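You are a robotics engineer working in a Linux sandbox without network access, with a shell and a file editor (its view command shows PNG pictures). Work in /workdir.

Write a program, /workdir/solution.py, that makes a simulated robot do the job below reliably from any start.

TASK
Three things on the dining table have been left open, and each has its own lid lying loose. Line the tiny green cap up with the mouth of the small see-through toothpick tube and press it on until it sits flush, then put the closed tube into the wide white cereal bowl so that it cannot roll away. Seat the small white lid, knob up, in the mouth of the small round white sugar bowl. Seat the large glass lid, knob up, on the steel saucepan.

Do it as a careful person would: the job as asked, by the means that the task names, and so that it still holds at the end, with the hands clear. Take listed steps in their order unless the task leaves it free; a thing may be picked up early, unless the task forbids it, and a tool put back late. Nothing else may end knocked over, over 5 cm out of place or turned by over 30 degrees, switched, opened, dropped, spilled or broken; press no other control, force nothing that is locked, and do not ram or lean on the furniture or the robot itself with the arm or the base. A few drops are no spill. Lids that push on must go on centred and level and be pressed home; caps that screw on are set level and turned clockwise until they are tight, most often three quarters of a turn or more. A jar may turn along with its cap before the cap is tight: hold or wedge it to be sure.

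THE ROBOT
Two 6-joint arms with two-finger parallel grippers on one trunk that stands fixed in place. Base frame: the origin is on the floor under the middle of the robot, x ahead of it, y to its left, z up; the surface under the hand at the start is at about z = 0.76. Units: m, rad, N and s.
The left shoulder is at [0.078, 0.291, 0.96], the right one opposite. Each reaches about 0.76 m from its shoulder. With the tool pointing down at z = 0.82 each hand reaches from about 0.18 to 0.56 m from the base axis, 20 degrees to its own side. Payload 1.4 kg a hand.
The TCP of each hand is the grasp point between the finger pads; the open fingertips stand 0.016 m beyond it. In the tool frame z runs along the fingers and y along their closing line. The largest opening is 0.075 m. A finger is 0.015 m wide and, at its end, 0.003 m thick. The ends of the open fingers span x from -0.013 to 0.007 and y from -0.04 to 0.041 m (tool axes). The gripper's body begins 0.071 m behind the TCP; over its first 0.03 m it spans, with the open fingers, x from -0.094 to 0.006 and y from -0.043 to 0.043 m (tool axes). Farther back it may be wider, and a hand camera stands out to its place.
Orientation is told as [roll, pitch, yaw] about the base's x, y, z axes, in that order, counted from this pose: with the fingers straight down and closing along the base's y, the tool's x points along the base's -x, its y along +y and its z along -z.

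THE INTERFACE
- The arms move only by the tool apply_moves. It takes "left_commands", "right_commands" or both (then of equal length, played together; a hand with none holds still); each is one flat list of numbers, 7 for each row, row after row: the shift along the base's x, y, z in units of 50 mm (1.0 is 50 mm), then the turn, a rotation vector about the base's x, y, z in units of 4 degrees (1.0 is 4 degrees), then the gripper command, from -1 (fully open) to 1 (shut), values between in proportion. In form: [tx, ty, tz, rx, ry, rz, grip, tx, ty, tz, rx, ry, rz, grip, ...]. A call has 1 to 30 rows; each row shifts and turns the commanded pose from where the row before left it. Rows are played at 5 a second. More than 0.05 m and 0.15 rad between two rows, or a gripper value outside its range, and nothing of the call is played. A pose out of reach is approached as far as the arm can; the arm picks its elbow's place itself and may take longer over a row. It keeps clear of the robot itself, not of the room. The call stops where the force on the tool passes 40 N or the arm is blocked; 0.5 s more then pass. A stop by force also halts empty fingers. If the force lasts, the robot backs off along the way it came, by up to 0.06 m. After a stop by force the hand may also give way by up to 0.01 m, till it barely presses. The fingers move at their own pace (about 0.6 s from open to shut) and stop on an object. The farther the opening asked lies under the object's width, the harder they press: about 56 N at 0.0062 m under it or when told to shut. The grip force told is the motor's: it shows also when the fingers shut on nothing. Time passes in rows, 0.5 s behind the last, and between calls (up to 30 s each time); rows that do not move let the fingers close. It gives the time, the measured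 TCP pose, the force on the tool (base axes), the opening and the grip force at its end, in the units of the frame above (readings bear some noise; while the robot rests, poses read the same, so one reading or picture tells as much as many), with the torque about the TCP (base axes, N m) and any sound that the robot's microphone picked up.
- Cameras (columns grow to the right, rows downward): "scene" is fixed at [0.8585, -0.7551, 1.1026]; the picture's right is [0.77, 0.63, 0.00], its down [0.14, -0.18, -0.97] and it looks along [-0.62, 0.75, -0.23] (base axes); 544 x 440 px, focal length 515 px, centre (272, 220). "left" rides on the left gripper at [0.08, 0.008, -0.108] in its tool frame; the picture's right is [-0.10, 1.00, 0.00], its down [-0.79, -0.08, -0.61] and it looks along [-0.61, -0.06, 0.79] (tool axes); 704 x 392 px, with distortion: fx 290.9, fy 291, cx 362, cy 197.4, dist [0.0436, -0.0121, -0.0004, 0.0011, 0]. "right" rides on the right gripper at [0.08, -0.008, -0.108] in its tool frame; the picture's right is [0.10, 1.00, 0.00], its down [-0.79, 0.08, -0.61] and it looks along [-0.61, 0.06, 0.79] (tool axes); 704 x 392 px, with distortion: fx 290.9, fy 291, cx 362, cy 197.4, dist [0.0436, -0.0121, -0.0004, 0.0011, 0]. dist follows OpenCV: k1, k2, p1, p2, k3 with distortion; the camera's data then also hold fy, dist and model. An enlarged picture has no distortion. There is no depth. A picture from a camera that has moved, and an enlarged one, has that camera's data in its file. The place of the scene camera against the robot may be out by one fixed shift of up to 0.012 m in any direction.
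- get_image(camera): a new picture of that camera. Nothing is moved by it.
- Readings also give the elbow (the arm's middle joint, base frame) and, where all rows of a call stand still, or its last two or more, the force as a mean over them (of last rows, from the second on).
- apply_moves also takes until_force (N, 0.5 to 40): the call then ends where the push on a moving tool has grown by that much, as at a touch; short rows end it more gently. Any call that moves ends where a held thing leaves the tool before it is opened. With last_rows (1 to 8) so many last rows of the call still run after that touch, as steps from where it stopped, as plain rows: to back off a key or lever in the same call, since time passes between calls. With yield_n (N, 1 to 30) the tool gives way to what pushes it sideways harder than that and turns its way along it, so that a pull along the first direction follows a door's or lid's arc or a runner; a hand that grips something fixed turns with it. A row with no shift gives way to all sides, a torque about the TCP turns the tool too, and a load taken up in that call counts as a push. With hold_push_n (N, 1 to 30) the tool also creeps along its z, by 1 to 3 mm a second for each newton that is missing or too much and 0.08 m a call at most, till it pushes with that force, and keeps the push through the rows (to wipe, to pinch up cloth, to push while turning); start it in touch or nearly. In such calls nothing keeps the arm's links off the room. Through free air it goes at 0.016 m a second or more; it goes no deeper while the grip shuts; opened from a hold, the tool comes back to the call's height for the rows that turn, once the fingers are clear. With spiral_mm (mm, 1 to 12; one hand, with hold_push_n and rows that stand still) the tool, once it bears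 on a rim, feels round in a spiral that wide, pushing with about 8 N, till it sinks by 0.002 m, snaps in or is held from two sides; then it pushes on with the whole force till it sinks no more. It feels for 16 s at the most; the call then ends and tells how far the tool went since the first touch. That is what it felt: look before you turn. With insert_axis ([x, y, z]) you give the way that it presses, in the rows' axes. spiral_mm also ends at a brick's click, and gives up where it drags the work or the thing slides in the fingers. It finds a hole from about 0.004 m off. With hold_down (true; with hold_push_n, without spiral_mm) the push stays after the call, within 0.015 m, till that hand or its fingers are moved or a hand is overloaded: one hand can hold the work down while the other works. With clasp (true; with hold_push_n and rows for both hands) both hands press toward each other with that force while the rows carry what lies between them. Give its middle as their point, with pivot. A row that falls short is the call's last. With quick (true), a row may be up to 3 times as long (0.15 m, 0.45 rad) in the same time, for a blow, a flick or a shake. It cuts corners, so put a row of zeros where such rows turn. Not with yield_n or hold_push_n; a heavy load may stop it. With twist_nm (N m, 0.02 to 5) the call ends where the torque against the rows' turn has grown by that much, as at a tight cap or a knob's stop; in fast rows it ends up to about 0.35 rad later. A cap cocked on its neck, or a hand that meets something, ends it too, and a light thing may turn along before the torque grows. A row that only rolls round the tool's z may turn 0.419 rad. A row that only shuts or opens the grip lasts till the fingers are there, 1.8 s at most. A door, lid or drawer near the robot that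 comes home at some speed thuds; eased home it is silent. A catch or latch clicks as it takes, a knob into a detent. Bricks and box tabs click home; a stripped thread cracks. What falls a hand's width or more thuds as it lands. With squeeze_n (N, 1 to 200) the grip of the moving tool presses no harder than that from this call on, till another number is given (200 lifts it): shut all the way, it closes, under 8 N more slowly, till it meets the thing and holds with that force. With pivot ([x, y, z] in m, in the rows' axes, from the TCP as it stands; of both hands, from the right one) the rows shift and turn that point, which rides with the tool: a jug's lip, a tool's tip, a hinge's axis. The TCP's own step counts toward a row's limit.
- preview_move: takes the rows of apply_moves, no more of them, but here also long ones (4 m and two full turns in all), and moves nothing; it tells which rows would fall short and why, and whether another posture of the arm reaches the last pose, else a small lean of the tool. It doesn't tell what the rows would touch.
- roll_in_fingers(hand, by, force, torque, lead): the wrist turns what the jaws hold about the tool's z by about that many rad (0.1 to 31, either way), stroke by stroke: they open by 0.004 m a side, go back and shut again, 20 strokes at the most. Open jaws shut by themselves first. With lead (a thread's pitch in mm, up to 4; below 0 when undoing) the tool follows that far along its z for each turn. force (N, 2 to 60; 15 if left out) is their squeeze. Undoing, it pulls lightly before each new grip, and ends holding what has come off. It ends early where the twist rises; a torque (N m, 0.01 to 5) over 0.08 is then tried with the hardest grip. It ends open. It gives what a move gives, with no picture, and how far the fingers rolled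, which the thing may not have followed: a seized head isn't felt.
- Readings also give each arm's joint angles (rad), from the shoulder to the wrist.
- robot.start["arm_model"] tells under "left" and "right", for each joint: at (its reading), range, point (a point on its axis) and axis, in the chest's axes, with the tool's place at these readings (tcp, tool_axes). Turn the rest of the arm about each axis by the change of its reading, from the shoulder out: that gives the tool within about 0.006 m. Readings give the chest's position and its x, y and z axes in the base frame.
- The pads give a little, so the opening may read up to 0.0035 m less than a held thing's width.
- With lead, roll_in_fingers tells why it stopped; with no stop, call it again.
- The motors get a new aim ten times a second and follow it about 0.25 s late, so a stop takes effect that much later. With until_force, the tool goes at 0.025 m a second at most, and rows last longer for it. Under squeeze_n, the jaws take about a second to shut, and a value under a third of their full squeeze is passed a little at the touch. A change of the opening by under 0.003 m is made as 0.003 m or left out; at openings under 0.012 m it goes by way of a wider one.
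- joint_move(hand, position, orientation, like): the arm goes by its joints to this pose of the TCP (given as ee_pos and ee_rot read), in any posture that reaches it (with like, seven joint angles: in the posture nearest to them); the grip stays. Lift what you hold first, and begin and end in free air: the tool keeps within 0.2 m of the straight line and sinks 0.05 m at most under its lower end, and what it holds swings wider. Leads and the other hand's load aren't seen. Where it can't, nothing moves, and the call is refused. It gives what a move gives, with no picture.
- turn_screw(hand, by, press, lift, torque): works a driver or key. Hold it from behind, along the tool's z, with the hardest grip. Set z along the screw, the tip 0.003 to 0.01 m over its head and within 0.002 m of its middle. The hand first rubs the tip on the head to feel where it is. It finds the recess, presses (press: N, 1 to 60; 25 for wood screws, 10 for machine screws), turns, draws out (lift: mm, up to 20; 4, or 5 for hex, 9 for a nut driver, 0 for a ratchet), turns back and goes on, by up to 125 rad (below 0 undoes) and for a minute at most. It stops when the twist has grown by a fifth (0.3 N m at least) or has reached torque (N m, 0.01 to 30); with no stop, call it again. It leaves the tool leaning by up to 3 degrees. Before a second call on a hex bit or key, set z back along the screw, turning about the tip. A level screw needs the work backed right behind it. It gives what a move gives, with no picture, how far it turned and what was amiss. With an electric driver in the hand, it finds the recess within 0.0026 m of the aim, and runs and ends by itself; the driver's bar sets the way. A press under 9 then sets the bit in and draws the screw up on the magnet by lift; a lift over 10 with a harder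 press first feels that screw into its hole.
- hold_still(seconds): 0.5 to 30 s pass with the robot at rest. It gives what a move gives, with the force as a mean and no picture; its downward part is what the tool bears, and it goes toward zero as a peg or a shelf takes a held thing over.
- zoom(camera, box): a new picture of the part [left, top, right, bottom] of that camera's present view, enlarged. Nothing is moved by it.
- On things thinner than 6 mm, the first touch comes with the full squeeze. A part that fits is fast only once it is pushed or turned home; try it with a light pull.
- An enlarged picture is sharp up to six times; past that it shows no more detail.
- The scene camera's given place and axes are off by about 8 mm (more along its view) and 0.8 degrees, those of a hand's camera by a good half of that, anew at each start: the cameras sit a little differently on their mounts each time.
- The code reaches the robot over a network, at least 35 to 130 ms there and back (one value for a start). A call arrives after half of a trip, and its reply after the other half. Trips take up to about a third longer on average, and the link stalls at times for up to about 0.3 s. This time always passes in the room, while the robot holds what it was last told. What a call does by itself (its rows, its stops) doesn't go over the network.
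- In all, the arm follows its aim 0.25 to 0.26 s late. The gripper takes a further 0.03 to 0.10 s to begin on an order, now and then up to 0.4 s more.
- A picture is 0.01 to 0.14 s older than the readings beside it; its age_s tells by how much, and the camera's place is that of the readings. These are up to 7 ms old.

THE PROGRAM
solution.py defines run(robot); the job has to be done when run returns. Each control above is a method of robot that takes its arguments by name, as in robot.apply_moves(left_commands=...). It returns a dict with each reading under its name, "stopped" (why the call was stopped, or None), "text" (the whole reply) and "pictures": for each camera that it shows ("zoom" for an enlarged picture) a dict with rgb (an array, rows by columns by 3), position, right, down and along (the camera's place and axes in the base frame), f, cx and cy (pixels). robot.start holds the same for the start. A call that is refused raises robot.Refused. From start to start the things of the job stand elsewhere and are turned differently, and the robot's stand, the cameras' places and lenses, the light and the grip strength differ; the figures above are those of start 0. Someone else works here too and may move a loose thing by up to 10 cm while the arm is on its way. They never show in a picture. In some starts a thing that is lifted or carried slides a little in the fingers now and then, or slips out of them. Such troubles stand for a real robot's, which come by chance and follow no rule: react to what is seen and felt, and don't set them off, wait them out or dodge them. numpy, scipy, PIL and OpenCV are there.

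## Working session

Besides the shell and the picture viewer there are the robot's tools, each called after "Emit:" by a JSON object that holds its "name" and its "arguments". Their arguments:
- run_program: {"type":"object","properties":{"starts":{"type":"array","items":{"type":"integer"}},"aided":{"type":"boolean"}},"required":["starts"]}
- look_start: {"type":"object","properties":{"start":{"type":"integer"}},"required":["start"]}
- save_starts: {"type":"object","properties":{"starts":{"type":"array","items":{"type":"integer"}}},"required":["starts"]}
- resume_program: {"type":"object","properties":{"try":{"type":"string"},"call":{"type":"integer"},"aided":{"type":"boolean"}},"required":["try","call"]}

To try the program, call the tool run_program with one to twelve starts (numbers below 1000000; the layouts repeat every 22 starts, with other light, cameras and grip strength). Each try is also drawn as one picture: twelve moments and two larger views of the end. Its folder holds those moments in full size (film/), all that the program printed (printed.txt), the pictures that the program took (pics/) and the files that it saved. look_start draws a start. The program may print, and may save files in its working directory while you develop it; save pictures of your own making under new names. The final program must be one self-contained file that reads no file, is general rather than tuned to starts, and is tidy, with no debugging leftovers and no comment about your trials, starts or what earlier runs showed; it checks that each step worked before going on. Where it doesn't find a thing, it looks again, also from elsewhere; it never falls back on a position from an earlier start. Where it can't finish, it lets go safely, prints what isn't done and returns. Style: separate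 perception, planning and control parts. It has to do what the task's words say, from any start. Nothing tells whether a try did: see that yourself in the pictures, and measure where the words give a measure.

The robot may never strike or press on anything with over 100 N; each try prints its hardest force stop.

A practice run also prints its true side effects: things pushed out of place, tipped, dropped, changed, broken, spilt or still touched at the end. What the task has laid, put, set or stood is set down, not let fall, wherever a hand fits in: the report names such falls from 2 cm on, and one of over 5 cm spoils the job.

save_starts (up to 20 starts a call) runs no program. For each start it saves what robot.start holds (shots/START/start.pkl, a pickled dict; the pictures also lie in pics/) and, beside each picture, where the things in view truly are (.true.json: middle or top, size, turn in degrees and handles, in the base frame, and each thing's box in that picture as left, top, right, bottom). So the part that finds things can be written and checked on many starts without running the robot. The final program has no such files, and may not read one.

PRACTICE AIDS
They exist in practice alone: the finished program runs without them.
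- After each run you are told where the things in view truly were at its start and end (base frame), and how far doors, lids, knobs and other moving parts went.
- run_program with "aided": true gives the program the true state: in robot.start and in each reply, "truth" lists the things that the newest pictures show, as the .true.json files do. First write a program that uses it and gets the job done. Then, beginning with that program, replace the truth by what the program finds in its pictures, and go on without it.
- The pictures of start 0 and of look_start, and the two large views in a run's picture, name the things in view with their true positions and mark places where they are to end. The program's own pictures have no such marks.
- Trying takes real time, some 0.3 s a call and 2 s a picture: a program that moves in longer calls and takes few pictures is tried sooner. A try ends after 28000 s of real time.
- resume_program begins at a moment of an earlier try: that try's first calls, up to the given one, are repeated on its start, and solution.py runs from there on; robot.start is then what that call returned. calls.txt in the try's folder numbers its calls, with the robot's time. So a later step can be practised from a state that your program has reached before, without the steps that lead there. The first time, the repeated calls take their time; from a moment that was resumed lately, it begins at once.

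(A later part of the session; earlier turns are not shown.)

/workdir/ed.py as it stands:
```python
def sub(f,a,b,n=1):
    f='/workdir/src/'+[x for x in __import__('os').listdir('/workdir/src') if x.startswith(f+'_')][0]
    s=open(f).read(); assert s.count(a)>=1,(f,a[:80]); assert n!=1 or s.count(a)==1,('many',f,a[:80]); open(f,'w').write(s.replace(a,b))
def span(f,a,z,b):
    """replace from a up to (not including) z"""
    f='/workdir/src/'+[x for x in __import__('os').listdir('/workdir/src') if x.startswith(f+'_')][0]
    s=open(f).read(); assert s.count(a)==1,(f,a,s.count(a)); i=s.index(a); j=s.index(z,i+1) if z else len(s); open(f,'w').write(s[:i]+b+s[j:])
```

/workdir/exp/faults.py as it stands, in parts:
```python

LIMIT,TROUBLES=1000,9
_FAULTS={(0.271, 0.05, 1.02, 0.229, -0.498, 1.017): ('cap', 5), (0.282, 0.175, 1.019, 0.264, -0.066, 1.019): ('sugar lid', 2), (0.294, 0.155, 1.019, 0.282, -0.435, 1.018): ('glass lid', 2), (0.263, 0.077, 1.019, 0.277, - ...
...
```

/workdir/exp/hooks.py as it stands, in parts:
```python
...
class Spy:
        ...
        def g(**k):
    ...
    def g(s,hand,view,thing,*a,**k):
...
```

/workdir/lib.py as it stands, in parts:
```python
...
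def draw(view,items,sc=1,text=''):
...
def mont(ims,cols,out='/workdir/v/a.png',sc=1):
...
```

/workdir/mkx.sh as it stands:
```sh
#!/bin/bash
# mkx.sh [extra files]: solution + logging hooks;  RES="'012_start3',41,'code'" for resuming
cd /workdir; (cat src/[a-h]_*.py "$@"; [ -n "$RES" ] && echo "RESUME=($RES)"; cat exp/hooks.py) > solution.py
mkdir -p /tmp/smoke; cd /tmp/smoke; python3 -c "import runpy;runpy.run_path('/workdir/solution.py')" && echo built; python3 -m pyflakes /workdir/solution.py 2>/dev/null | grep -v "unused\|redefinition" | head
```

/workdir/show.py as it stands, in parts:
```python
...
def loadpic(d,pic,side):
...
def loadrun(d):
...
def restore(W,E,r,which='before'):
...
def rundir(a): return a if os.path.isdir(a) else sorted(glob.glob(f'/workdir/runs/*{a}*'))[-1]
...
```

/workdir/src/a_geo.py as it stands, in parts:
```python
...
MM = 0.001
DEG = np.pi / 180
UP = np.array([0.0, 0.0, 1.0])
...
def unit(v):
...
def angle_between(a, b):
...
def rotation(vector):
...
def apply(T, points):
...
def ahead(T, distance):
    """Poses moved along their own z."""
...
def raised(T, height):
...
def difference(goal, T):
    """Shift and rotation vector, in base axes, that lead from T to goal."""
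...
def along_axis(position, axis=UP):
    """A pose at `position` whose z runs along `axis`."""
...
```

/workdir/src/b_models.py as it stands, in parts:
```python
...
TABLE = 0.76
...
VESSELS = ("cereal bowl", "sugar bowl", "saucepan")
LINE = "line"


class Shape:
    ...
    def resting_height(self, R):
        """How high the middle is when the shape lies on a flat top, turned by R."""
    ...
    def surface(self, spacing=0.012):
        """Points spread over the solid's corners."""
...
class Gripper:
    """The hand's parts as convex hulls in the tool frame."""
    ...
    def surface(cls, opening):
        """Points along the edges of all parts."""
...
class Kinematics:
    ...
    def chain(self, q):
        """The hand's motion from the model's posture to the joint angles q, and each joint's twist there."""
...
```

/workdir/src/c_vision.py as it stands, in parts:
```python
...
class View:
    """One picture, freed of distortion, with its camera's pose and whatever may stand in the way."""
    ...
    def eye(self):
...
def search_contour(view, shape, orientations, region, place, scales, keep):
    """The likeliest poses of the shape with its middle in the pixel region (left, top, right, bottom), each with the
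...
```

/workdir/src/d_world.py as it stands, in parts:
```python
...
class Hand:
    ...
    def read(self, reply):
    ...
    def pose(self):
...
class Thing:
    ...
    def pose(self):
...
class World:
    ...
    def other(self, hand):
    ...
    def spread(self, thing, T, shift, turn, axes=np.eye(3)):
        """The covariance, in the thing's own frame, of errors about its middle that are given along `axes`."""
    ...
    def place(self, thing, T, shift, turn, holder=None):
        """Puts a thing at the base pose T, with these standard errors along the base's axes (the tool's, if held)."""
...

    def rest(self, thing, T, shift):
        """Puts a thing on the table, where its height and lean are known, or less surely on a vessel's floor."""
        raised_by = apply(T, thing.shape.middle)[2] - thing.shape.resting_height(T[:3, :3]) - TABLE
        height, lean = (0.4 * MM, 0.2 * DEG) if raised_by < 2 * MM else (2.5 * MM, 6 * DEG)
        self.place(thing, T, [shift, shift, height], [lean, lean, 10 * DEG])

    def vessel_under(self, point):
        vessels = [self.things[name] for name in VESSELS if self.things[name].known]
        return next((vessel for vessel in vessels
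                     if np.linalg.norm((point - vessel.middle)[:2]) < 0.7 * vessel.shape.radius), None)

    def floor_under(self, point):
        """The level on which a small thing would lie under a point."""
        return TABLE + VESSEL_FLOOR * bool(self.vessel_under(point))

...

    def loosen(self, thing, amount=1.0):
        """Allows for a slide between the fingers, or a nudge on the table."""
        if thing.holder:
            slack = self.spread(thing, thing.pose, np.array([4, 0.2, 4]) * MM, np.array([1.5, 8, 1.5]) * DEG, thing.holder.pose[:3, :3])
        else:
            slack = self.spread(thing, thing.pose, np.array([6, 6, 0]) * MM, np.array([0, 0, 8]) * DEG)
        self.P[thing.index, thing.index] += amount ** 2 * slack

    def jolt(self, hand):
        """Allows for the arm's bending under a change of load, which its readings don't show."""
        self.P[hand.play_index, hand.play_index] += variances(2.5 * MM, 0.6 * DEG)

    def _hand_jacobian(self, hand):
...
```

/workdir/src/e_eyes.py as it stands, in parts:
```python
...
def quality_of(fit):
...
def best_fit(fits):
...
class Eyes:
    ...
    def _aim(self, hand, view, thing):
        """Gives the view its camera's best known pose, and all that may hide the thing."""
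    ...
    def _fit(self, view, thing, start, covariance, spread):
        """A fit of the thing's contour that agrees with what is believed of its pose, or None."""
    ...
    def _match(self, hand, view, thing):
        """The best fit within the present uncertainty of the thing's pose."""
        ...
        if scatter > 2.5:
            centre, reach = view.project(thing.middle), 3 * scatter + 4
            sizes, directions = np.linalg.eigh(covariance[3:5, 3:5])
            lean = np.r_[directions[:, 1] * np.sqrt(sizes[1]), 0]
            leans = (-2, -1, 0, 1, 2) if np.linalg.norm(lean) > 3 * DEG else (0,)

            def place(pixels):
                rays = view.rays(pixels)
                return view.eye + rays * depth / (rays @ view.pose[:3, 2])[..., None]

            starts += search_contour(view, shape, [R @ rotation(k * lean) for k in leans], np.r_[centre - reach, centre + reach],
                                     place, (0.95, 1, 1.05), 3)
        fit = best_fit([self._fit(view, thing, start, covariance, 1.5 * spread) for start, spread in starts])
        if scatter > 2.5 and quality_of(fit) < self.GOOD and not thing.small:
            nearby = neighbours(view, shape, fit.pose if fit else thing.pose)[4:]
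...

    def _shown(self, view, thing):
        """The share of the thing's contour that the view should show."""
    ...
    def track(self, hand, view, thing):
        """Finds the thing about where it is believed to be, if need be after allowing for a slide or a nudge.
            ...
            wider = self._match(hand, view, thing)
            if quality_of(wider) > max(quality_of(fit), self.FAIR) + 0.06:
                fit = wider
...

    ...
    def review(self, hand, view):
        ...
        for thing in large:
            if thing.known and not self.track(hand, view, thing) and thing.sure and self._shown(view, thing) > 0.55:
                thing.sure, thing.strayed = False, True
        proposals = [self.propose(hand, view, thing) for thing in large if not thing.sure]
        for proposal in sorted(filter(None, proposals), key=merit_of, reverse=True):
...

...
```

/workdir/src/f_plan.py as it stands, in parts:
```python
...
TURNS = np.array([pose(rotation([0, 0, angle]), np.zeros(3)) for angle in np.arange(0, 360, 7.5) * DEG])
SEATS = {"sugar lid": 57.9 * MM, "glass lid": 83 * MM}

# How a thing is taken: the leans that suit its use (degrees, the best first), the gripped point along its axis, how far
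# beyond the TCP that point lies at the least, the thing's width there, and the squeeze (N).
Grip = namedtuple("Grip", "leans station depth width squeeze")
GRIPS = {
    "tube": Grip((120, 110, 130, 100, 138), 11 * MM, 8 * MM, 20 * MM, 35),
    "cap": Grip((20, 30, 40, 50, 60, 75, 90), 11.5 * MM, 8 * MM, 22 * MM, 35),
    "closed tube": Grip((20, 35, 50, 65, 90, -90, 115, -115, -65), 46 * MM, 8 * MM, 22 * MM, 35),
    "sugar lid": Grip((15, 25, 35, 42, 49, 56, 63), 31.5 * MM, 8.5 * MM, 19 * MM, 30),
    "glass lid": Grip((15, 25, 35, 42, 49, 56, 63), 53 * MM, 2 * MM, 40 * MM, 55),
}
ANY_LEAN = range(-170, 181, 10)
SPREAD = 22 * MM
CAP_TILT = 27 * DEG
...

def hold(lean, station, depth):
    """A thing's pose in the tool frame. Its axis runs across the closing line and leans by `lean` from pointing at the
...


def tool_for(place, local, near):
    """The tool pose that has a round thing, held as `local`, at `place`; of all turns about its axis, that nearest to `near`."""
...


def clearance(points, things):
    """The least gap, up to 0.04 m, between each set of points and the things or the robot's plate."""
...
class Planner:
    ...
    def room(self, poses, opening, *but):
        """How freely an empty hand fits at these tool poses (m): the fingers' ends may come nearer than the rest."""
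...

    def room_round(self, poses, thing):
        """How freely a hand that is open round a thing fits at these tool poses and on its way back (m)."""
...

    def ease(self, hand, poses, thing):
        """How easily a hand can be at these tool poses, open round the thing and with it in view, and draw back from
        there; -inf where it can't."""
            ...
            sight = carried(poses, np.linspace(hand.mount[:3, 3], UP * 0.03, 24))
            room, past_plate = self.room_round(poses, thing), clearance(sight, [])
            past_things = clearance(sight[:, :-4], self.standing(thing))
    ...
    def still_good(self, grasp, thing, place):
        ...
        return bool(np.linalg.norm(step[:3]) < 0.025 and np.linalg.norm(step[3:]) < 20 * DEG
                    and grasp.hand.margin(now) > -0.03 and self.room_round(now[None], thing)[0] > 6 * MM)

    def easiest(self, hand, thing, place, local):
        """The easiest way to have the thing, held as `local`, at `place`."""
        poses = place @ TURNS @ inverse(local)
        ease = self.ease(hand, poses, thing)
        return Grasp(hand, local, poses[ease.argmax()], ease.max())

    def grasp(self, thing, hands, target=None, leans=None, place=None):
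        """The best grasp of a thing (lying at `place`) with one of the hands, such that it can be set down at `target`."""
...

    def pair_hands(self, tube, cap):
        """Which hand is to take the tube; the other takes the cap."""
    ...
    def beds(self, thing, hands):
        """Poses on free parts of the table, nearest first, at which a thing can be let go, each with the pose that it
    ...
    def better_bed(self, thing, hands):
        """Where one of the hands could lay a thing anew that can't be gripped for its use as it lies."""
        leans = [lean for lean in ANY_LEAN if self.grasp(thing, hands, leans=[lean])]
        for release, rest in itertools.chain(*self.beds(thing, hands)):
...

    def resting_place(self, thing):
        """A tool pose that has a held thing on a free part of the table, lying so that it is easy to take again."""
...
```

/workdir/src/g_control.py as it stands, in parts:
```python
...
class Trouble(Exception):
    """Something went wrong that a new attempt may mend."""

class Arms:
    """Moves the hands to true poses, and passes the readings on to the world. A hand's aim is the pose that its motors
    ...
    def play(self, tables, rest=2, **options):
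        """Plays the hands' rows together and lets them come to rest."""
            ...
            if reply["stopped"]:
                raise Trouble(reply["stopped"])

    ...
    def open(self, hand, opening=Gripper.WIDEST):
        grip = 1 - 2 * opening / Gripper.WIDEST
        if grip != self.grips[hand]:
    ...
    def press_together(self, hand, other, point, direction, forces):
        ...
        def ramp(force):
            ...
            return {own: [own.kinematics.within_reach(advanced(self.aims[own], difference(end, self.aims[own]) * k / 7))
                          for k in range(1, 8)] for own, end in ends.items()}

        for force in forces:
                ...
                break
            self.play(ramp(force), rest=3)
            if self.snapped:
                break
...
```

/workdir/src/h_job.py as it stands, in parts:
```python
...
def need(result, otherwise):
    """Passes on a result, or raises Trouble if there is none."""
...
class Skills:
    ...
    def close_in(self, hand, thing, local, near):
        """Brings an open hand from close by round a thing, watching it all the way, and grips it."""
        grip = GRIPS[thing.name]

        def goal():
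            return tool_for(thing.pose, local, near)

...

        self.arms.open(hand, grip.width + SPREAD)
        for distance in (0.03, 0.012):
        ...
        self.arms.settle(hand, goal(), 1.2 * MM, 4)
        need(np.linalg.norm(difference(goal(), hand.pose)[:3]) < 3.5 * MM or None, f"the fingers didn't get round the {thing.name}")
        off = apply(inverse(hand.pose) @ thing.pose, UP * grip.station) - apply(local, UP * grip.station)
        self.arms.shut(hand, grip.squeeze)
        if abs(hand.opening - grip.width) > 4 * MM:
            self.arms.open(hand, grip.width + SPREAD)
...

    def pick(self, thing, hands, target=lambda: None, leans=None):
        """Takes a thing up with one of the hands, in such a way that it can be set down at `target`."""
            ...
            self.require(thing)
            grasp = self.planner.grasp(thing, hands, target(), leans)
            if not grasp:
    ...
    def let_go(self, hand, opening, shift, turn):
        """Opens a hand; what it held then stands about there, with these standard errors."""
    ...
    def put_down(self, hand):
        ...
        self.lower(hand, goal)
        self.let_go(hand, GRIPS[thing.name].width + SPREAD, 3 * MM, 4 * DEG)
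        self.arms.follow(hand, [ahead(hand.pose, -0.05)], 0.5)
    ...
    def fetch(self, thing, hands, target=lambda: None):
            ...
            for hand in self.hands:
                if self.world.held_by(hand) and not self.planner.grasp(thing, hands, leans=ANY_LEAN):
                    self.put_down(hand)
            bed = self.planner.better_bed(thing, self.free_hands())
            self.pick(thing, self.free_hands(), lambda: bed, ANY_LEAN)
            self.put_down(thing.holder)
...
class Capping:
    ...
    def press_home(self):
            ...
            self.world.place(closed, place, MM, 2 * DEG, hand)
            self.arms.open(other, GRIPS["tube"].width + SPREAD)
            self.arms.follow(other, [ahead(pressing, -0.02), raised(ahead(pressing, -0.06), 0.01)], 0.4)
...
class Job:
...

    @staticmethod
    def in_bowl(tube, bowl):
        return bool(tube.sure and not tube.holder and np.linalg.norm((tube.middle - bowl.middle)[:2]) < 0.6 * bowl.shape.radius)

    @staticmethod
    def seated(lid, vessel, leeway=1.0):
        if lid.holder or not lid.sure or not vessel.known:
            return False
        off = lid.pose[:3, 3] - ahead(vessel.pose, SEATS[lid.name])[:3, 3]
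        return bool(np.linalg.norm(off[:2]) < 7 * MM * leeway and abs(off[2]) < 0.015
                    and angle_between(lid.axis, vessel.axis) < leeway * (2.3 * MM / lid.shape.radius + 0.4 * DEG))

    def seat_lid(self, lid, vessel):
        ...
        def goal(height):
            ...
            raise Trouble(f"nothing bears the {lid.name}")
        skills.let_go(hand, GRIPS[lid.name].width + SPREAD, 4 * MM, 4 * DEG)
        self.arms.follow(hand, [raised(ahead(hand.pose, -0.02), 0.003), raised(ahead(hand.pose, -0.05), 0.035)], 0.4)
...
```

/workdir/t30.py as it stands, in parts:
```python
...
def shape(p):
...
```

```bash
cd /workdir && python3 - <<'E'
exec(open('ed.py').read())
# aloft things may tilt
span('d','    def rest(self','    def vessel_under','''    @staticmethod
    def aloft(thing, T):
        """Whether a thing at the pose T would rest on something other than the table."""
        return bool(apply(T, thing.shape.middle)[2] - thing.shape.resting_height(T[:3, :3]) > TABLE + 3 * MM)

    def rest(self, thing, T, shift):
        """Puts a thing on the table, where its height and lean are known, or less surely on a vessel's floor."""
        height, lean = (2.5 * MM, 6 * DEG) if self.aloft(thing, T) else (0.4 * MM, 0.2 * DEG)
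        self.place(thing, T, [shift, shift, height], [lean, lean, 10 * DEG])

''')
span('d','    def loosen(self','    def jolt','''    def loosen(self, thing, amount=1.0):
        """Allows for a slide between the fingers, or for a nudge where the thing lies."""
        if thing.holder:
            shift, turn, axes = [4, 0.2, 4], [1.5, 8, 1.5], thing.holder.pose[:3, :3]
        elif self.aloft(thing, thing.pose):
            shift, turn, axes = [6, 6, 2], [3, 3, 8], np.eye(3)
        else:
            shift, turn, axes = [6, 6, 0], [0, 0, 8], np.eye(3)
        slack = self.spread(thing, thing.pose, np.array(shift) * MM, np.array(turn) * DEG, axes)
        self.P[thing.index, thing.index] += amount ** 2 * slack

''')
sub('d','''    def floor_under(self''','''    def covered(self, vessel):
        """Whether a lid lies on the vessel."""
        lids = [self.things[name] for name in SEATS]
        return any(lid.known and not lid.holder and self.vessel_under(lid.middle) is vessel for lid in lids)

    def floor_under(self''')
sub('f','''SEATS = {"sugar lid": 57.9 * MM, "glass lid": 83 * MM}\n''','')
sub('b','''LINE = "line"\n''','''SEATS = {"sugar lid": 57.9 * MM, "glass lid": 83 * MM}  # how high a seated lid's foot is over its vessel's\nLINE = "line"\n''')
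sub('e','''            if quality_of(wider) > max(quality_of(fit), self.FAIR) + 0.06:''','''            if quality_of(wider) > max(quality_of(fit), self.FAIR) + 0.06 and (thing.holder or wider.coverage > 0.33):''')
sub('e','''            if thing.known and not self.track(hand, view, thing) and thing.sure and self._shown(view, thing) > 0.55:
                thing.sure, thing.strayed = False, True
''','''            missed = thing.known and not self.track(hand, view, thing) and self._shown(view, thing) > 0.55
            if missed and thing.sure and not self.world.covered(thing):
                thing.sure, thing.strayed = False, np.linalg.norm(thing.middle - hand.pose[:3, 3]) < 0.35
''')
# blocked
sub('g','''class Arms:''','''class Stopped(Trouble):
    """The robot ended a move early."""


class Arms:''')
sub('g','raise Trouble(reply["stopped"])','raise Stopped(reply["stopped"])')
sub('g','''k / 7))
                          for k in range(1, 8)]''','''k / 6))
                          for k in range(1, 7)]''')
sub('g','''            self.play(ramp(force), rest=3)
''','''            with contextlib.suppress(Stopped):
                self.play(ramp(force), rest=3)
''')
E
cat > t38.py <<'E'
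# replays recorded tracks with the present code: t38.py RUN idx... (c = chain on from the state before)
exec(open('/workdir/show.py').read().split("if __name__")[0])
d=rundir(sys.argv[1]); rec,W,E=loadrun(d); ims=[]
for a in sys.argv[2:]:
    r=rec[int(a)]; v=View(loadpic(d,r['pic'],r['side'])); h=W.hands[r['side']]; th=W.things[r['thing']]
    restore(W,E,r); fs=[]; ob=W.observe
    W.observe=lambda h,t,v,f:(fs.append(f),ob(h,t,v,f))
    t=time.process_time(); ok=E.track(h,v,th); W.observe=ob
    tr=r['truth'].get(th.name)
    print(a,th.name,ok,fs and f'q{fs[0].quality:.2f} c{fs[0].coverage:.2f}',(th.middle*1000).round(),'tilt',np.degrees(angle_between(th.axis,UP)).round(1),tr and tr['centre'],f'{time.process_time()-t:.1f}s')
    E._aim(h,v,th); ims.append(draw(v,[(th.shape,th.pose)],1,a))
mont(ims,2,sc=0.9)
E
python3 t38.py 021_start27 134; python3 t38.py 021_start29 163 168 175 189 191 193 197 202
```

```text
134 saucepan True q0.55 c0.33 [620. 135. 806.] tilt 0.4 [0.631, 0.213, 0.809] 2.1s
163 glass lid True q0.50 c0.93 [630. 264. 874.] tilt 1.0 [0.616, 0.277, 0.879] 5.6s
168 glass lid False [] [631. 263. 874.] tilt 1.0 [0.616, 0.277, 0.879] 2.5s
175 glass lid True q0.48 c0.88 [628. 264. 874.] tilt 1.1 [0.616, 0.277, 0.879] 4.8s
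189 glass lid True q0.73 c0.63 [625. 264. 876.] tilt 7.3 [0.616, 0.277, 0.879] 3.0s
191 glass lid False [] [628. 264. 875.] tilt 1.1 [0.616, 0.277, 0.879] 5.2s
193 glass lid False [] [628. 264. 875.] tilt 1.1 [0.616, 0.277, 0.879] 2.8s
197 glass lid False [] [628. 264. 875.] tilt 1.1 [0.616, 0.277, 0.879] 2.4s
202 glass lid False [] [628. 264. 875.] tilt 1.1 [0.616, 0.277, 0.879] 2.4s
```

```bash
cd /workdir && python3 - <<'E'
exec(open('ed.py').read())
span('e','            sizes, directions = np.linalg.eigh','        fit = best_fit([self._fit(view, thing, start, covariance, 1.5','''            sizes, directions = np.linalg.eigh(covariance[3:5, 3:5])
            leans = [np.outer((-2, -1, 0, 1, 2) if size > 3 * DEG else 0, np.r_[size * direction, 0])
                     for size, direction in zip(np.sqrt(sizes), directions.T)]
            orientations = [R @ rotation(sum(pair)) for pair in itertools.product(*leans)]

            def place(pixels):
                rays = view.rays(pixels)
                return view.eye + rays * depth / (rays @ view.pose[:3, 2])[..., None]

            region = np.r_[centre - reach, centre + reach]
            starts += search_contour(view, shape, orientations, region, place, (0.95, 1, 1.05), 3)
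''')
sub('d','[6, 6, 2], [3, 3, 8]','[6, 6, 2], [3.5, 3.5, 8]')
E
python3 t38.py 021_start29 163 168 175 189 191 193 197 202;  python3 t38.py 021_start27 135 138 140 143 144
```

```text
163 glass lid True q0.50 c0.93 [630. 264. 874.] tilt 1.0 [0.616, 0.277, 0.879] 5.7s
168 glass lid True q0.65 c0.85 [627. 263. 875.] tilt 5.9 [0.616, 0.277, 0.879] 2.8s
175 glass lid True q0.48 c0.88 [628. 264. 874.] tilt 1.1 [0.616, 0.277, 0.879] 4.8s
189 glass lid True q0.73 c0.63 [625. 264. 876.] tilt 7.5 [0.616, 0.277, 0.879] 3.3s
191 glass lid True q0.72 c0.64 [625. 264. 876.] tilt 7.7 [0.616, 0.277, 0.879] 3.7s
193 glass lid True q0.73 c0.62 [625. 263. 876.] tilt 7.6 [0.616, 0.277, 0.879] 1.0s
197 glass lid False [] [628. 264. 875.] tilt 1.1 [0.616, 0.277, 0.879] 2.9s
202 glass lid False [] [628. 264. 875.] tilt 1.1 [0.616, 0.277, 0.879] 2.9s
135 glass lid True q0.69 c1.00 [621. 135. 872.] tilt 0.7 [0.632, 0.13, 0.876] 0.6s
138 glass lid True q0.73 c0.99 [621. 135. 872.] tilt 0.6 [0.632, 0.13, 0.876] 0.2s
140 glass lid True q0.69 c0.63 [621. 135. 872.] tilt 0.5 [0.632, 0.13, 0.876] 0.4s
143 glass lid True q0.71 c0.63 [621. 135. 872.] tilt 0.4 [0.632, 0.13, 0.876] 0.2s
144 glass lid True q0.67 c0.79 [621. 135. 873.] tilt 0.4 [0.632, 0.13, 0.876] 6.3s
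```

```bash
cd /workdir && cat t36.py && python3 - <<'E'
exec(open('ed.py').read())
span('f','# How a thing is taken','SPREAD =','''# How a thing is taken: the leans that suit its use (degrees, the best first), the gripped point along its axis, how far
# beyond the TCP that point lies at the least, how far the hand may be off, the thing's width there, and the squeeze (N).
Grip = namedtuple("Grip", "leans station depth leeway width squeeze")
GRIPS = {
    "tube": Grip((120, 110, 130, 100, 138), 11 * MM, 8 * MM, 3.5 * MM, 20 * MM, 35),
    "cap": Grip((20, 30, 40, 50, 60, 75, 90), 11.5 * MM, 8 * MM, 3.5 * MM, 22 * MM, 35),
    "closed tube": Grip((20, 35, 50, 65, 90, -90, 115, -115, -65), 46 * MM, 8 * MM, 4.5 * MM, 22 * MM, 35),
    "sugar lid": Grip((15, 25, 35, 42, 49, 56, 63), 31.5 * MM, 8.5 * MM, 4 * MM, 19 * MM, 30),
    "glass lid": Grip((15, 25, 35, 42, 49, 56, 63), 53 * MM, 2 * MM, 6 * MM, 40 * MM, 55),
}
''')
span('f','def hold(lean','def tool_for','''def hold(R, point, depth):
    """A thing's pose in the tool frame: turned by R, with a point of it between the pads, `depth` beyond the TCP."""
    return pose(R, np.array([-1.5 * MM, 0, depth]) - R @ point)


def side_holds(thing, leans=None):
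    """Holds in which the thing's axis runs across the closing line and leans from pointing at the wrist, away from the
    camera; by default those that suit its use."""
    grip = GRIPS[thing.name]
    return [hold(rotation([0, np.pi + lean * DEG, 0]), UP * grip.station, grip.depth) for lean in leans or grip.leans]


def all_holds(thing):
    """Every way to hold a small thing, by its side or by its two ends."""
    ends = [hold(rotation([turn * DEG, 0, 0]), thing.shape.middle, GRIPS[thing.name].depth) for turn in (-90, 90)]
    return side_holds(thing, range(-170, 181, 10)) + ends


def width_of(thing, local):
    """How wide a thing is between the fingers when held as `local`."""
    return thing.shape.height if abs(local[1, 2]) > 0.7 else GRIPS[thing.name].width


''')
span('f','    def room_round(self','        """How easily a hand','''    def room_round(self, poses, thing, local):
        """How freely a hand that is open round a thing fits at these tool poses and on its way back (m)."""
        opening = width_of(thing, local) + SPREAD
        return np.min([self.room(T, opening, thing) for T in (poses, ahead(poses, -0.035))], axis=0)

    def ease(self, hand, poses, thing, local):
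''')
sub('f','self.room_round(poses, thing), clearance','self.room_round(poses, thing, local), clearance')
sub('f','self.room_round(now[None], thing)[0]','self.room_round(now[None], thing, grasp.local)[0]')
sub('f','ease = self.ease(hand, poses, thing)','ease = self.ease(hand, poses, thing, local)')
span('f','    def grasp(self','    def pair_hands','''    def grasp(self, thing, hands, target=None, holds=None, place=None):
        """The best grasp of a thing (lying at `place`) with one of the hands, such that it can be set down at `target`."""
        found = []
        for hand, (rank, local) in itertools.product(hands, enumerate(holds or side_holds(thing))):
            for farther in np.array([0, 1.5, 3]) * MM:
                grasp = self.easiest(hand, thing, thing.pose if place is None else place, raised(local, farther))
                merit = grasp.merit
                if target is not None and np.isfinite(merit):
                    merit = min(merit, self.easiest(hand, thing, target, grasp.local).merit)
                if np.isfinite(merit):
                    found.append(grasp._replace(merit=merit - (0 if holds else 0.03 * rank) - 40 * farther))
                    break
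        return max(found, key=lambda grasp: grasp.merit, default=None)

''')
span('f','        leans = [lean for lean in ANY_LEAN','    def resting_place','''        holds = [local for local in all_holds(thing) if self.grasp(thing, hands, holds=[local])]
        for release, rest in itertools.chain(*self.beds(thing, hands)):
            if holds and self.grasp(thing, hands, release, holds) and self.grasp(thing, self.world.hands.values(), place=rest):
                return release

''')
sub('g','grip = 1 - 2 * opening / Gripper.WIDEST','grip = 1 - 2 * min(opening / Gripper.WIDEST, 1.0)')
span('h','        grip = GRIPS[thing.name]\n\n        def goal','        def goal():\n            return tool_for(thing.pose, local','''        grip, width = GRIPS[thing.name], width_of(thing, local)

''')
sub('h','self.arms.open(hand, grip.width + SPREAD)','self.arms.open(hand, width + SPREAD)',2)
sub('h','''        need(np.linalg.norm(difference(goal(), hand.pose)[:3]) < 3.5 * MM or None, f"the fingers didn't get round the {thing.name}")
''','''        if np.linalg.norm(difference(goal(), hand.pose)[:3]) > grip.leeway:
            raise Trouble(f"the fingers didn't get round the {thing.name}")
''')
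sub('h','abs(hand.opening - grip.width)','abs(hand.opening - width)')
sub('h','target=lambda: None, leans=None','target=lambda: None, holds=None')
sub('h','self.planner.grasp(thing, hands, target(), leans)','self.planner.grasp(thing, hands, target(), holds)')
sub('h','self.let_go(hand, GRIPS[thing.name].width + SPREAD, 3 * MM','self.let_go(hand, hand.opening + SPREAD, 3 * MM')
sub('h','skills.let_go(hand, GRIPS[lid.name].width + SPREAD,','skills.let_go(hand, hand.opening + SPREAD,')
sub('h','self.arms.open(other, GRIPS["tube"].width + SPREAD)','self.arms.open(other, other.opening + SPREAD)')
sub('h','leans=ANY_LEAN','holds=all_holds(thing)')
sub('h','lambda: bed, ANY_LEAN)','lambda: bed, all_holds(thing))')
E
grep -n "ANY_LEAN\|hold(" src/[a-h]_*.py
```

```text
# planner on badly lying small things
exec(open('/workdir/lib.py').read())
from multiprocessing import Pool
def one(i):
    rng=np.random.default_rng(i); n=i%22; st=start_of(n); W=World(st); P=Planner(W); tr=truth_of(n); hs=list(W.hands.values())
    for k,T in tr.items(): W.rest(W.things[k],T,0.002)
    name=['cap','cap','cap','tube','closed tube'][i%5]; th=W.things[name]
    if name=='closed tube': W.forget(W.things['cap']); W.forget(W.things['tube'])
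    R=[TOOL_DOWN,TOOL_DOWN,LYING[rng.integers(24)],LYING[rng.integers(24)] if i%2 else np.eye(3),LYING[rng.integers(24)]][i%5]
    while True:
        c=tr['cap' if name=='cap' else 'tube'][:3,3]*[1,1,0]+np.r_[rng.uniform(-.08,.08,2),TABLE+th.shape.resting_height(R)]
        W.rest(th,pose(R,c-R@th.shape.middle),0.002)
        if clearance(apply(th.pose,th.shape.surface()),P.standing(th))>0.003: break
    t=time.process_time(); out=f'{n} {name} ax{R[:,2].round(1)} at{(c[:2]*1000).round()} free{P.free_floor(c,th)*1000:.0f}'
    for k in range(3):
        g=P.grasp(th,hs)
        if g: out+=' OK'; break
        bed=P.better_bed(th,hs); g=P.grasp(th,hs,bed,ANY_LEAN)
        if not g: out+=' NOGRASP'; break
        out+=f" relay({bed is not None},{np.degrees(np.arctan2(-g.local[0,2],-g.local[2,2])):.0f})"
        g.hand.reading=g.pose; W.place(th,th.pose,MM,DEG,g.hand); T=P.resting_place(th)
        if T is None: out+=' NOBED'; break
        Q=T@th.local; z=Q[:3,2]; Rn=Q[:3,:3] if abs(z[2])>0.9 else along_axis(np.zeros(3),z*[1,1,0])[:3,:3]
        c=apply(Q,th.shape.middle)*[1,1,0]+UP*(TABLE+th.shape.resting_height(Rn)); W.rest(th,pose(Rn,c-Rn@th.shape.middle),0.002); out+=f'z{z[2]:.1f}'
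    return out+f' {time.process_time()-t:.0f}s'
with Pool(2) as Pl: R=Pl.map(one,range(int(sys.argv[1])))
print(len([r for r in R if 'relay' not in r and 'OK' in r]),'direct'); print('\n'.join(r for r in R if 'relay' in r or 'OK' not in r))
src/f_plan.py:24:def hold(R, point, depth):
src/f_plan.py:33:    return [hold(rotation([0, np.pi + lean * DEG, 0]), UP * grip.station, grip.depth) for lean in leans or grip.leans]
src/f_plan.py:38:    ends = [hold(rotation([turn * DEG, 0, 0]), thing.shape.middle, GRIPS[thing.name].depth) for turn in (-90, 90)]
```

```bash
cd /workdir && python3 - <<'E'
s=open('t36.py').read()
s=s.replace('ANY_LEAN','all_holds(th)').replace('''{np.degrees(np.arctan2(-g.local[0,2],-g.local[2,2])):.0f})"''','''{'ends' if abs(g.local[1,2])>0.7 else round(np.degrees(np.arctan2(-g.local[0,2],-g.local[2,2])))})"''')
s=s.replace('''    t=time.process_time(); out''','''    if len(sys.argv)>2:
        o=W.things[['saucepan','cereal bowl','glass lid','sugar lid'][rng.integers(4)]]; u=unit((tr['cap'][:3,3]-o.pose[:3,3])*[1,1,0]); u=rotation([0,0,rng.uniform(-.5,.5)])@u
        R=along_axis(np.zeros(3),rotation([0,0,rng.uniform(-.25,.25)+np.pi*rng.integers(2)])@np.cross(UP,u))[:3,:3]
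        for dist in np.arange(0.03,0.15,0.001):
            c=o.pose[:3,3]*[1,1,0]+u*dist+UP*(TABLE+th.shape.resting_height(R)); W.rest(th,pose(R,c-R@th.shape.middle),0.002)
            if clearance(apply(th.pose,th.shape.surface(0.004)),[o])>0.0005 and dist>o.shape.radius*0.5: break
        name+='@'+o.name
    t=time.process_time(); out''')
open('t36.py','w').write(s)
E
(timeout 560 python3 t36.py 60 | cut -c1-130 | grep -v "z0.[0-9] OK\|z-0.[0-9] OK" )
```

```text
19 direct
1 cap ax[ 0.  0. -1.] at[543. 162.] free22 NOGRASP 1s
11 cap ax[ 0.  0. -1.] at[494. 159.] free10 NOGRASP 1s
12 cap ax[-0.9 -0.5  0. ] at[521. -60.] free6 NOGRASP 1s
11 tube ax[-0.9  0.5  0. ] at[615. -40.] free13 NOGRASP 0s
12 closed tube ax[1. 0. 0.] at[ 510. -142.] free26 NOGRASP 1s
13 cap ax[1.  0.3 0. ] at[455. -36.] free32 NOGRASP 1s
```

```bash
cd /workdir && (timeout 570 python3 t36.py 30 wall | cut -c1-130 )
```

```text
0 direct
0 cap@saucepan ax[ 1.  -0.2  0. ] at[489. 141.] free9 NOGRASP 1s
1 cap@sugar lid ax[-0.9  0.5  0. ] at[552. -96.] free11 relay(True,ends)z0.0 OK 1s
2 cap@cereal bowl ax[-0.4 -0.9  0. ] at[529.  72.] free-14 NOGRASP 1s
3 tube@saucepan ax[-0.4  0.9  0. ] at[592. 191.] free7 relay(True,ends)z-0.0 OK 2s
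4 closed tube@sugar lid ax[-1.  0.  0.] at[481. -92.] free10 relay(True,ends)z-0.0 OK 2s
5 cap@sugar lid ax[ 0.8 -0.6  0. ] at[ 467. -298.] free11 relay(True,ends)z-0.0 OK 1s
6 cap@glass lid ax[0.3 1.  0. ] at[428. 232.] free12 relay(True,ends)z0.0 OK 1s
7 cap@sugar lid ax[ 0.9 -0.3  0. ] at[443. -75.] free12 relay(True,ends)z0.0 OK 2s
8 tube@saucepan ax[ 0.6 -0.8  0. ] at[560.  64.] free7 relay(True,ends)z-0.0 OK 2s
9 closed tube@cereal bowl ax[0.2 1.  0. ] at[600. -56.] free-13 NOGRASP 0s
10 cap@glass lid ax[1.  0.3 0. ] at[395. 306.] free11 relay(True,ends)z-0.0 OK 2s
11 cap@cereal bowl ax[0.9 0.3 0. ] at[668.  39.] free-13 NOGRASP 0s
12 cap@saucepan ax[ 0.5 -0.9  0. ] at[504.  70.] free8 relay(True,ends)z0.0 OK 2s
13 tube@sugar lid ax[ 1.  -0.2  0. ] at[ 415. -245.] free12 relay(True,ends)z-0.0 OK 1s
14 closed tube@cereal bowl ax[0.2 1.  0. ] at[547.  89.] free-15 NOGRASP 1s
15 cap@sugar lid ax[ 1.  -0.2  0. ] at[ 420. -206.] free12 relay(True,ends)z0.0 OK 2s
16 cap@glass lid ax[0.6 0.8 0. ] at[464. 223.] free12 NOGRASP 1s
17 cap@saucepan ax[-0.5  0.9  0. ] at[498. 181.] free7 relay(True,ends)z0.0 OK 2s
18 tube@cereal bowl ax[-0.2 -1.   0. ] at[623.   1.] free-16 NOGRASP 0s
19 closed tube@sugar lid ax[1.  0.2 0. ] at[ 511. -212.] free10 relay(True,ends)z0.0 OK 1s
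20 cap@saucepan ax[-0.5  0.9  0. ] at[557. 215.] free9 relay(True,ends)z-0.0 OK 1s
21 cap@glass lid ax[0.6 0.8 0. ] at[455. 234.] free13 NOGRASP 1s
0 cap@cereal bowl ax[0.4 0.9 0. ] at[483.  29.] free-13 NOGRASP 1s
1 tube@glass lid ax[0.5 0.8 0. ] at[549. 180.] free13 relay(True,ends)z0.0 OK 2s
2 closed tube@saucepan ax[-0.8  0.6  0. ] at[519. 206.] free7 relay(True,ends)z0.0 OK 2s
3 cap@saucepan ax[ 0.2 -1.   0. ] at[588. 199.] free8 NOGRASP 1s
4 cap@cereal bowl ax[0.3 0.9 0. ] at[574.  10.] free-15 NOGRASP 0s
5 cap@cereal bowl ax[-0.  1.  0.] at[587. -92.] free-13 NOGRASP 1s
6 tube@sugar lid ax[-0.6  0.8  0. ] at[386. -94.] free11 relay(True,ends)z0.0 OK 2s
7 closed tube@glass lid ax[1.  0.1 0. ] at[412. 186.] free14 relay(True,ends)z0.0 OK 2s
```

```bash
cd /workdir && python3 mkf.py 27:cap:5 "29:glass lid:2" 33:cap:4 34:tube:4 36:tube:3 37:cap:2 "38:glass lid:1" "39:sugar lid:1" && cat > exp/weak.py <<'E'

_pt=Arms.press_together
Arms.press_together=lambda s,h,o,p,d,forces:_pt(s,h,o,p,d,(7,9)+tuple(forces[1:]) if len(forces)>1 else forces)
E
sed -i 's/LIMIT,TROUBLES=1000,9/LIMIT,TROUBLES=750,6/' exp/faults.py mkf.py; ./mkx.sh exp/faults.py exp/weak.py
```

```text
built
```

Emit:
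{"name": "run_program", "arguments": {"starts": [27,29,33,34,36,37,38,39], "aided": true}}

```text
start 27: the program ran to its end; ended at 276 s after 153 calls; force stops 0; side effects: pick tube is still touched; picture: runs/022_start27/film.png
truly, at the start (base frame, m): sugar bowl lid middle [0.437, -0.338, 0.778], turned 15.0 degrees; sugar bowl middle [0.661, -0.392, 0.792], turned -10.0 degrees; toothpick tube middle [0.525, -0.101, 0.77], turned 90.0 degrees; cereal bowl middle [0.648, -0.099, 0.794], turned -180.0 degrees; saucepan lid middle [0.372, 0.094, 0.789], turned 180.0 degrees; saucepan middle [0.63, 0.213, 0.809], turned 90.0 degrees; lid middle [0.5, -0.01, 0.769], turned 90.0 degrees
truly, at the end (base frame, m): sugar bowl lid middle [0.437, -0.338, 0.778], turned 15.0 degrees; sugar bowl middle [0.661, -0.392, 0.792], turned -10.0 degrees; toothpick tube middle [0.442, -0.231, 0.802], turned 135.0 degrees; cereal bowl middle [0.648, -0.099, 0.794], turned -180.0 degrees; saucepan lid middle [0.372, 0.094, 0.789], turned 180.0 degrees; saucepan middle [0.63, 0.213, 0.809], turned 90.0 degrees; lid middle [0.501, -0.082, 0.769], turned -43.0 degrees; bag of snacks middle [0.904, -0.104, 0.792]
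dev drop cap [437. -60. 819.]
Trouble: the cap slipped out of the fingers
Trouble: the fingers didn't get round the cap
Trouble: the fingers didn't get round the cap
Trouble: the fingers didn't get round the cap
Trouble: the fingers didn't get round the cap
Trouble: the fingers didn't get round the cap
Trouble: the fingers didn't get round the cap
dev limit

start 29: the program ran to its end; ended at 345 s after 186 calls; force stops 0; side effects: none; picture: runs/022_start29/film.png
truly, at the start (base frame, m): sugar bowl lid middle [0.418, -0.12, 0.778], turned 4.0 degrees; sugar bowl middle [0.651, -0.185, 0.792], turned 135.0 degrees; toothpick tube middle [0.525, 0.049, 0.77], turned 90.0 degrees; cereal bowl middle [0.63, 0.04, 0.794], turned 90.0 degrees; saucepan lid middle [0.379, 0.284, 0.789], turned 104.0 degrees; saucepan middle [0.63, 0.363, 0.809], turned 90.0 degrees; lid middle [0.5, 0.14, 0.769], turned 90.0 degrees; lid middle [0.6, -0.705, 0.997], turned 90.0 degrees; orange flask middle [0.6, -0.705, 0.884], turned 90.0 degrees
truly, at the end (base frame, m): sugar bowl lid middle [0.652, -0.185, 0.836], turned 30.0 degrees; sugar bowl middle [0.652, -0.185, 0.792], turned 134.0 degrees; toothpick tube middle [0.631, 0.04, 0.779], turned 96.0 degrees; cereal bowl middle [0.63, 0.04, 0.794], turned 90.0 degrees; saucepan lid middle [0.629, 0.28, 0.875], turned 52.0 degrees; saucepan middle [0.63, 0.363, 0.809], turned 90.0 degrees
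Trouble: the sugar lid slipped out of the fingers
dev drop glass lid [642. 268. 907.]
Trouble: the glass lid slipped out of the fingers
All done.

start 33: the program ran to its end; ended at 538 s after 246 calls; force stops 1, the hardest at 40 N; side effects: none; picture: runs/022_start33/film.png
truly, at the start (base frame, m): sugar bowl lid middle [0.494, -0.134, 0.778], turned -119.0 degrees; sugar bowl middle [0.636, -0.258, 0.792], turned -56.0 degrees; toothpick tube middle [0.575, -0.001, 0.77], turned 90.0 degrees; cereal bowl middle [0.699, -0.014, 0.794], turned 180.0 degrees; saucepan lid middle [0.403, 0.117, 0.789], turned 79.0 degrees; saucepan middle [0.68, 0.313, 0.809], turned 90.0 degrees; lid middle [0.55, 0.09, 0.769], turned 90.0 degrees
truly, at the end (base frame, m): sugar bowl lid middle [0.638, -0.259, 0.836], turned -97.0 degrees; sugar bowl middle [0.637, -0.258, 0.792], turned -56.0 degrees; toothpick tube middle [0.696, -0.016, 0.779], turned 57.0 degrees; cereal bowl middle [0.699, -0.014, 0.794], turned 179.0 degrees; saucepan lid middle [0.681, 0.231, 0.876], turned 146.0 degrees; saucepan middle [0.68, 0.313, 0.809], turned 90.0 degrees
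dev drop cap [510.  28. 828.]
Trouble: the cap slipped out of the fingers
Trouble: stopped in row 4 (left hand): the force on the tool passed its limit at 40 N (the readings are from after the stop); the commanded pose is now the measured one
All done.

start 34: the program ran to its end; ended at 493 s after 263 calls; force stops 0; side effects: none; picture: runs/022_start34/film.png
truly, at the start (base frame, m): sugar bowl lid middle [0.457, -0.342, 0.778], turned -39.0 degrees; sugar bowl middle [0.659, -0.267, 0.792], turned 82.0 degrees; toothpick tube middle [0.475, -0.101, 0.77], turned 90.0 degrees; cereal bowl middle [0.596, -0.091, 0.794], turned -179.0 degrees; saucepan lid middle [0.323, 0.184, 0.789], turned -147.0 degrees; saucepan middle [0.58, 0.213, 0.809], turned 90.0 degrees; lid middle [0.45, -0.01, 0.769], turned 90.0 degrees
truly, at the end (base frame, m): sugar bowl lid middle [0.662, -0.266, 0.836], turned -81.0 degrees; sugar bowl middle [0.661, -0.266, 0.792], turned 82.0 degrees; toothpick tube middle [0.592, -0.092, 0.779], turned 70.0 degrees; cereal bowl middle [0.596, -0.091, 0.794], turned -179.0 degrees; saucepan lid middle [0.581, 0.13, 0.875], turned 155.0 degrees; saucepan middle [0.58, 0.213, 0.809], turned 90.0 degrees; lid middle [0.573, -0.085, 0.779], turned 70.0 degrees
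dev drop tube [ 394. -103.  808.]
Trouble: the cap won't go home
Trouble: the sugar lid slipped out of the fingers
Trouble: the glass lid slipped out of the fingers
Trouble: the glass lid slipped out of the fingers
All done.

start 36: the program ran to its end; ended at 256 s after 130 calls; force stops 1, the hardest at 42 N; side effects: pick tube/cap is still touched; picture: runs/022_start36/film.png
truly, at the start (base frame, m): sugar bowl lid middle [0.38, -0.231, 0.778], turned 86.0 degrees; sugar bowl middle [0.599, -0.179, 0.792], turned -21.0 degrees; toothpick tube middle [0.475, 0.049, 0.77], turned 90.0 degrees; cereal bowl middle [0.604, 0.074, 0.794], turned 81.0 degrees; saucepan lid middle [0.311, 0.326, 0.789], turned 119.0 degrees; saucepan middle [0.58, 0.363, 0.809], turned 90.0 degrees; lid middle [0.45, 0.14, 0.769], turned 90.0 degrees; lid middle [0.55, -0.705, 0.997], turned 90.0 degrees; orange flask middle [0.55, -0.705, 0.884], turned 90.0 degrees
truly, at the end (base frame, m): sugar bowl lid middle [0.38, -0.231, 0.778], turned 86.0 degrees; sugar bowl middle [0.599, -0.179, 0.792], turned -21.0 degrees; toothpick tube middle [0.437, 0.244, 0.863], turned 119.0 degrees; cereal bowl middle [0.604, 0.074, 0.794], turned 81.0 degrees; saucepan lid middle [0.311, 0.326, 0.789], turned 119.0 degrees; saucepan middle [0.58, 0.363, 0.809], turned 90.0 degrees; lid middle [0.429, 0.26, 0.885], turned 149.0 degrees
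dev drop tube [393.  12. 804.]
Trouble: the cap won't go home
Trouble: stopped in row 17 (left hand): the force on the tool passed its limit at 42 N (the readings are from after the stop) (hand on the other arm); the commanded pose is now the measured one
Trouble: the tube slipped out of the fingers
Trouble: can't find the tube
dev limit

start 37: the program ran to its end; ended at 348 s after 204 calls; force stops 0; side effects: none; picture: runs/022_start37/film.png
truly, at the start (base frame, m): sugar bowl lid middle [0.417, -0.257, 0.778], turned 104.0 degrees; sugar bowl middle [0.634, -0.269, 0.792], turned 91.0 degrees; toothpick tube middle [0.475, -0.101, 0.77], turned 90.0 degrees; cereal bowl middle [0.602, -0.116, 0.794], turned -88.0 degrees; saucepan lid middle [0.313, 0.22, 0.789], turned -114.0 degrees; saucepan middle [0.58, 0.213, 0.809], turned 90.0 degrees; lid middle [0.45, -0.01, 0.769], turned 90.0 degrees
truly, at the end (base frame, m): sugar bowl lid middle [0.637, -0.269, 0.836], turned 157.0 degrees; sugar bowl middle [0.636, -0.269, 0.792], turned 91.0 degrees; toothpick tube middle [0.603, -0.114, 0.779], turned 63.0 degrees; cereal bowl middle [0.602, -0.116, 0.794], turned -88.0 degrees; saucepan lid middle [0.592, 0.136, 0.875], turned -47.0 degrees; saucepan middle [0.595, 0.22, 0.809], turned 87.0 degrees; lid middle [0.585, -0.105, 0.779], turned 66.0 degrees
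dev drop cap [454.  83. 813.]
Trouble: the cap slipped out of the fingers
Trouble: the fingers didn't get round the cap
All done.

start 38: the program ran to its end; ended at 387 s after 200 calls; force stops 0; side effects: none; picture: runs/022_start38/film.png
truly, at the start (base frame, m): sugar bowl lid middle [0.501, -0.225, 0.778], turned 19.0 degrees; sugar bowl middle [0.612, -0.063, 0.792], turned 166.0 degrees; toothpick tube middle [0.525, 0.099, 0.77], turned 90.0 degrees; cereal bowl middle [0.63, 0.09, 0.794], turned 90.0 degrees; saucepan lid middle [0.37, 0.26, 0.789], turned -81.0 degrees; saucepan middle [0.63, 0.413, 0.809], turned 90.0 degrees; lid middle [0.5, 0.19, 0.769], turned 90.0 degrees; orange flask middle [0.6, -0.655, 0.884], turned 90.0 degrees
truly, at the end (base frame, m): sugar bowl lid middle [0.613, -0.062, 0.836], turned 71.0 degrees; sugar bowl middle [0.612, -0.063, 0.792], turned 166.0 degrees; toothpick tube middle [0.642, 0.09, 0.793], turned 116.0 degrees; cereal bowl middle [0.63, 0.09, 0.794], turned 90.0 degrees; saucepan lid middle [0.63, 0.33, 0.875], turned -134.0 degrees; saucepan middle [0.63, 0.413, 0.809], turned 90.0 degrees; lid middle [0.6, -0.655, 0.997], turned 90.0 degrees; lid middle [0.642, 0.09, 0.813], turned 114.0 degrees; orange flask middle [0.6, -0.655, 0.884], turned 90.0 degrees
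dev drop glass lid [366. 263. 816.]
Trouble: the glass lid slipped out of the fingers
All done.

start 39: the program ran to its end; ended at 299 s after 178 calls; force stops 0; side effects: none; picture: runs/022_start39/film.png
truly, at the start (base frame, m): sugar bowl lid middle [0.419, -0.182, 0.778], turned -77.0 degrees; sugar bowl middle [0.528, -0.304, 0.792], turned 19.0 degrees; toothpick tube middle [0.475, -0.001, 0.77], turned 90.0 degrees; cereal bowl middle [0.58, -0.01, 0.794], turned 90.0 degrees; saucepan lid middle [0.317, 0.33, 0.789], turned 124.0 degrees; saucepan middle [0.58, 0.313, 0.809], turned 90.0 degrees; lid middle [0.45, 0.09, 0.769], turned 90.0 degrees; lid middle [0.55, -0.755, 0.997], turned 90.0 degrees; orange flask middle [0.55, -0.755, 0.884], turned 90.0 degrees
truly, at the end (base frame, m): sugar bowl lid middle [0.529, -0.304, 0.836], turned -54.0 degrees; sugar bowl middle [0.528, -0.304, 0.792], turned 19.0 degrees; toothpick tube middle [0.583, -0.011, 0.779], turned 88.0 degrees; cereal bowl middle [0.58, -0.01, 0.794], turned 90.0 degrees; saucepan lid middle [0.581, 0.229, 0.876], turned 48.0 degrees; saucepan middle [0.58, 0.313, 0.809], turned 90.0 degrees
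dev drop sugar lid [ 416. -186.  807.]
Trouble: the sugar lid slipped out of the fingers
All done.
```

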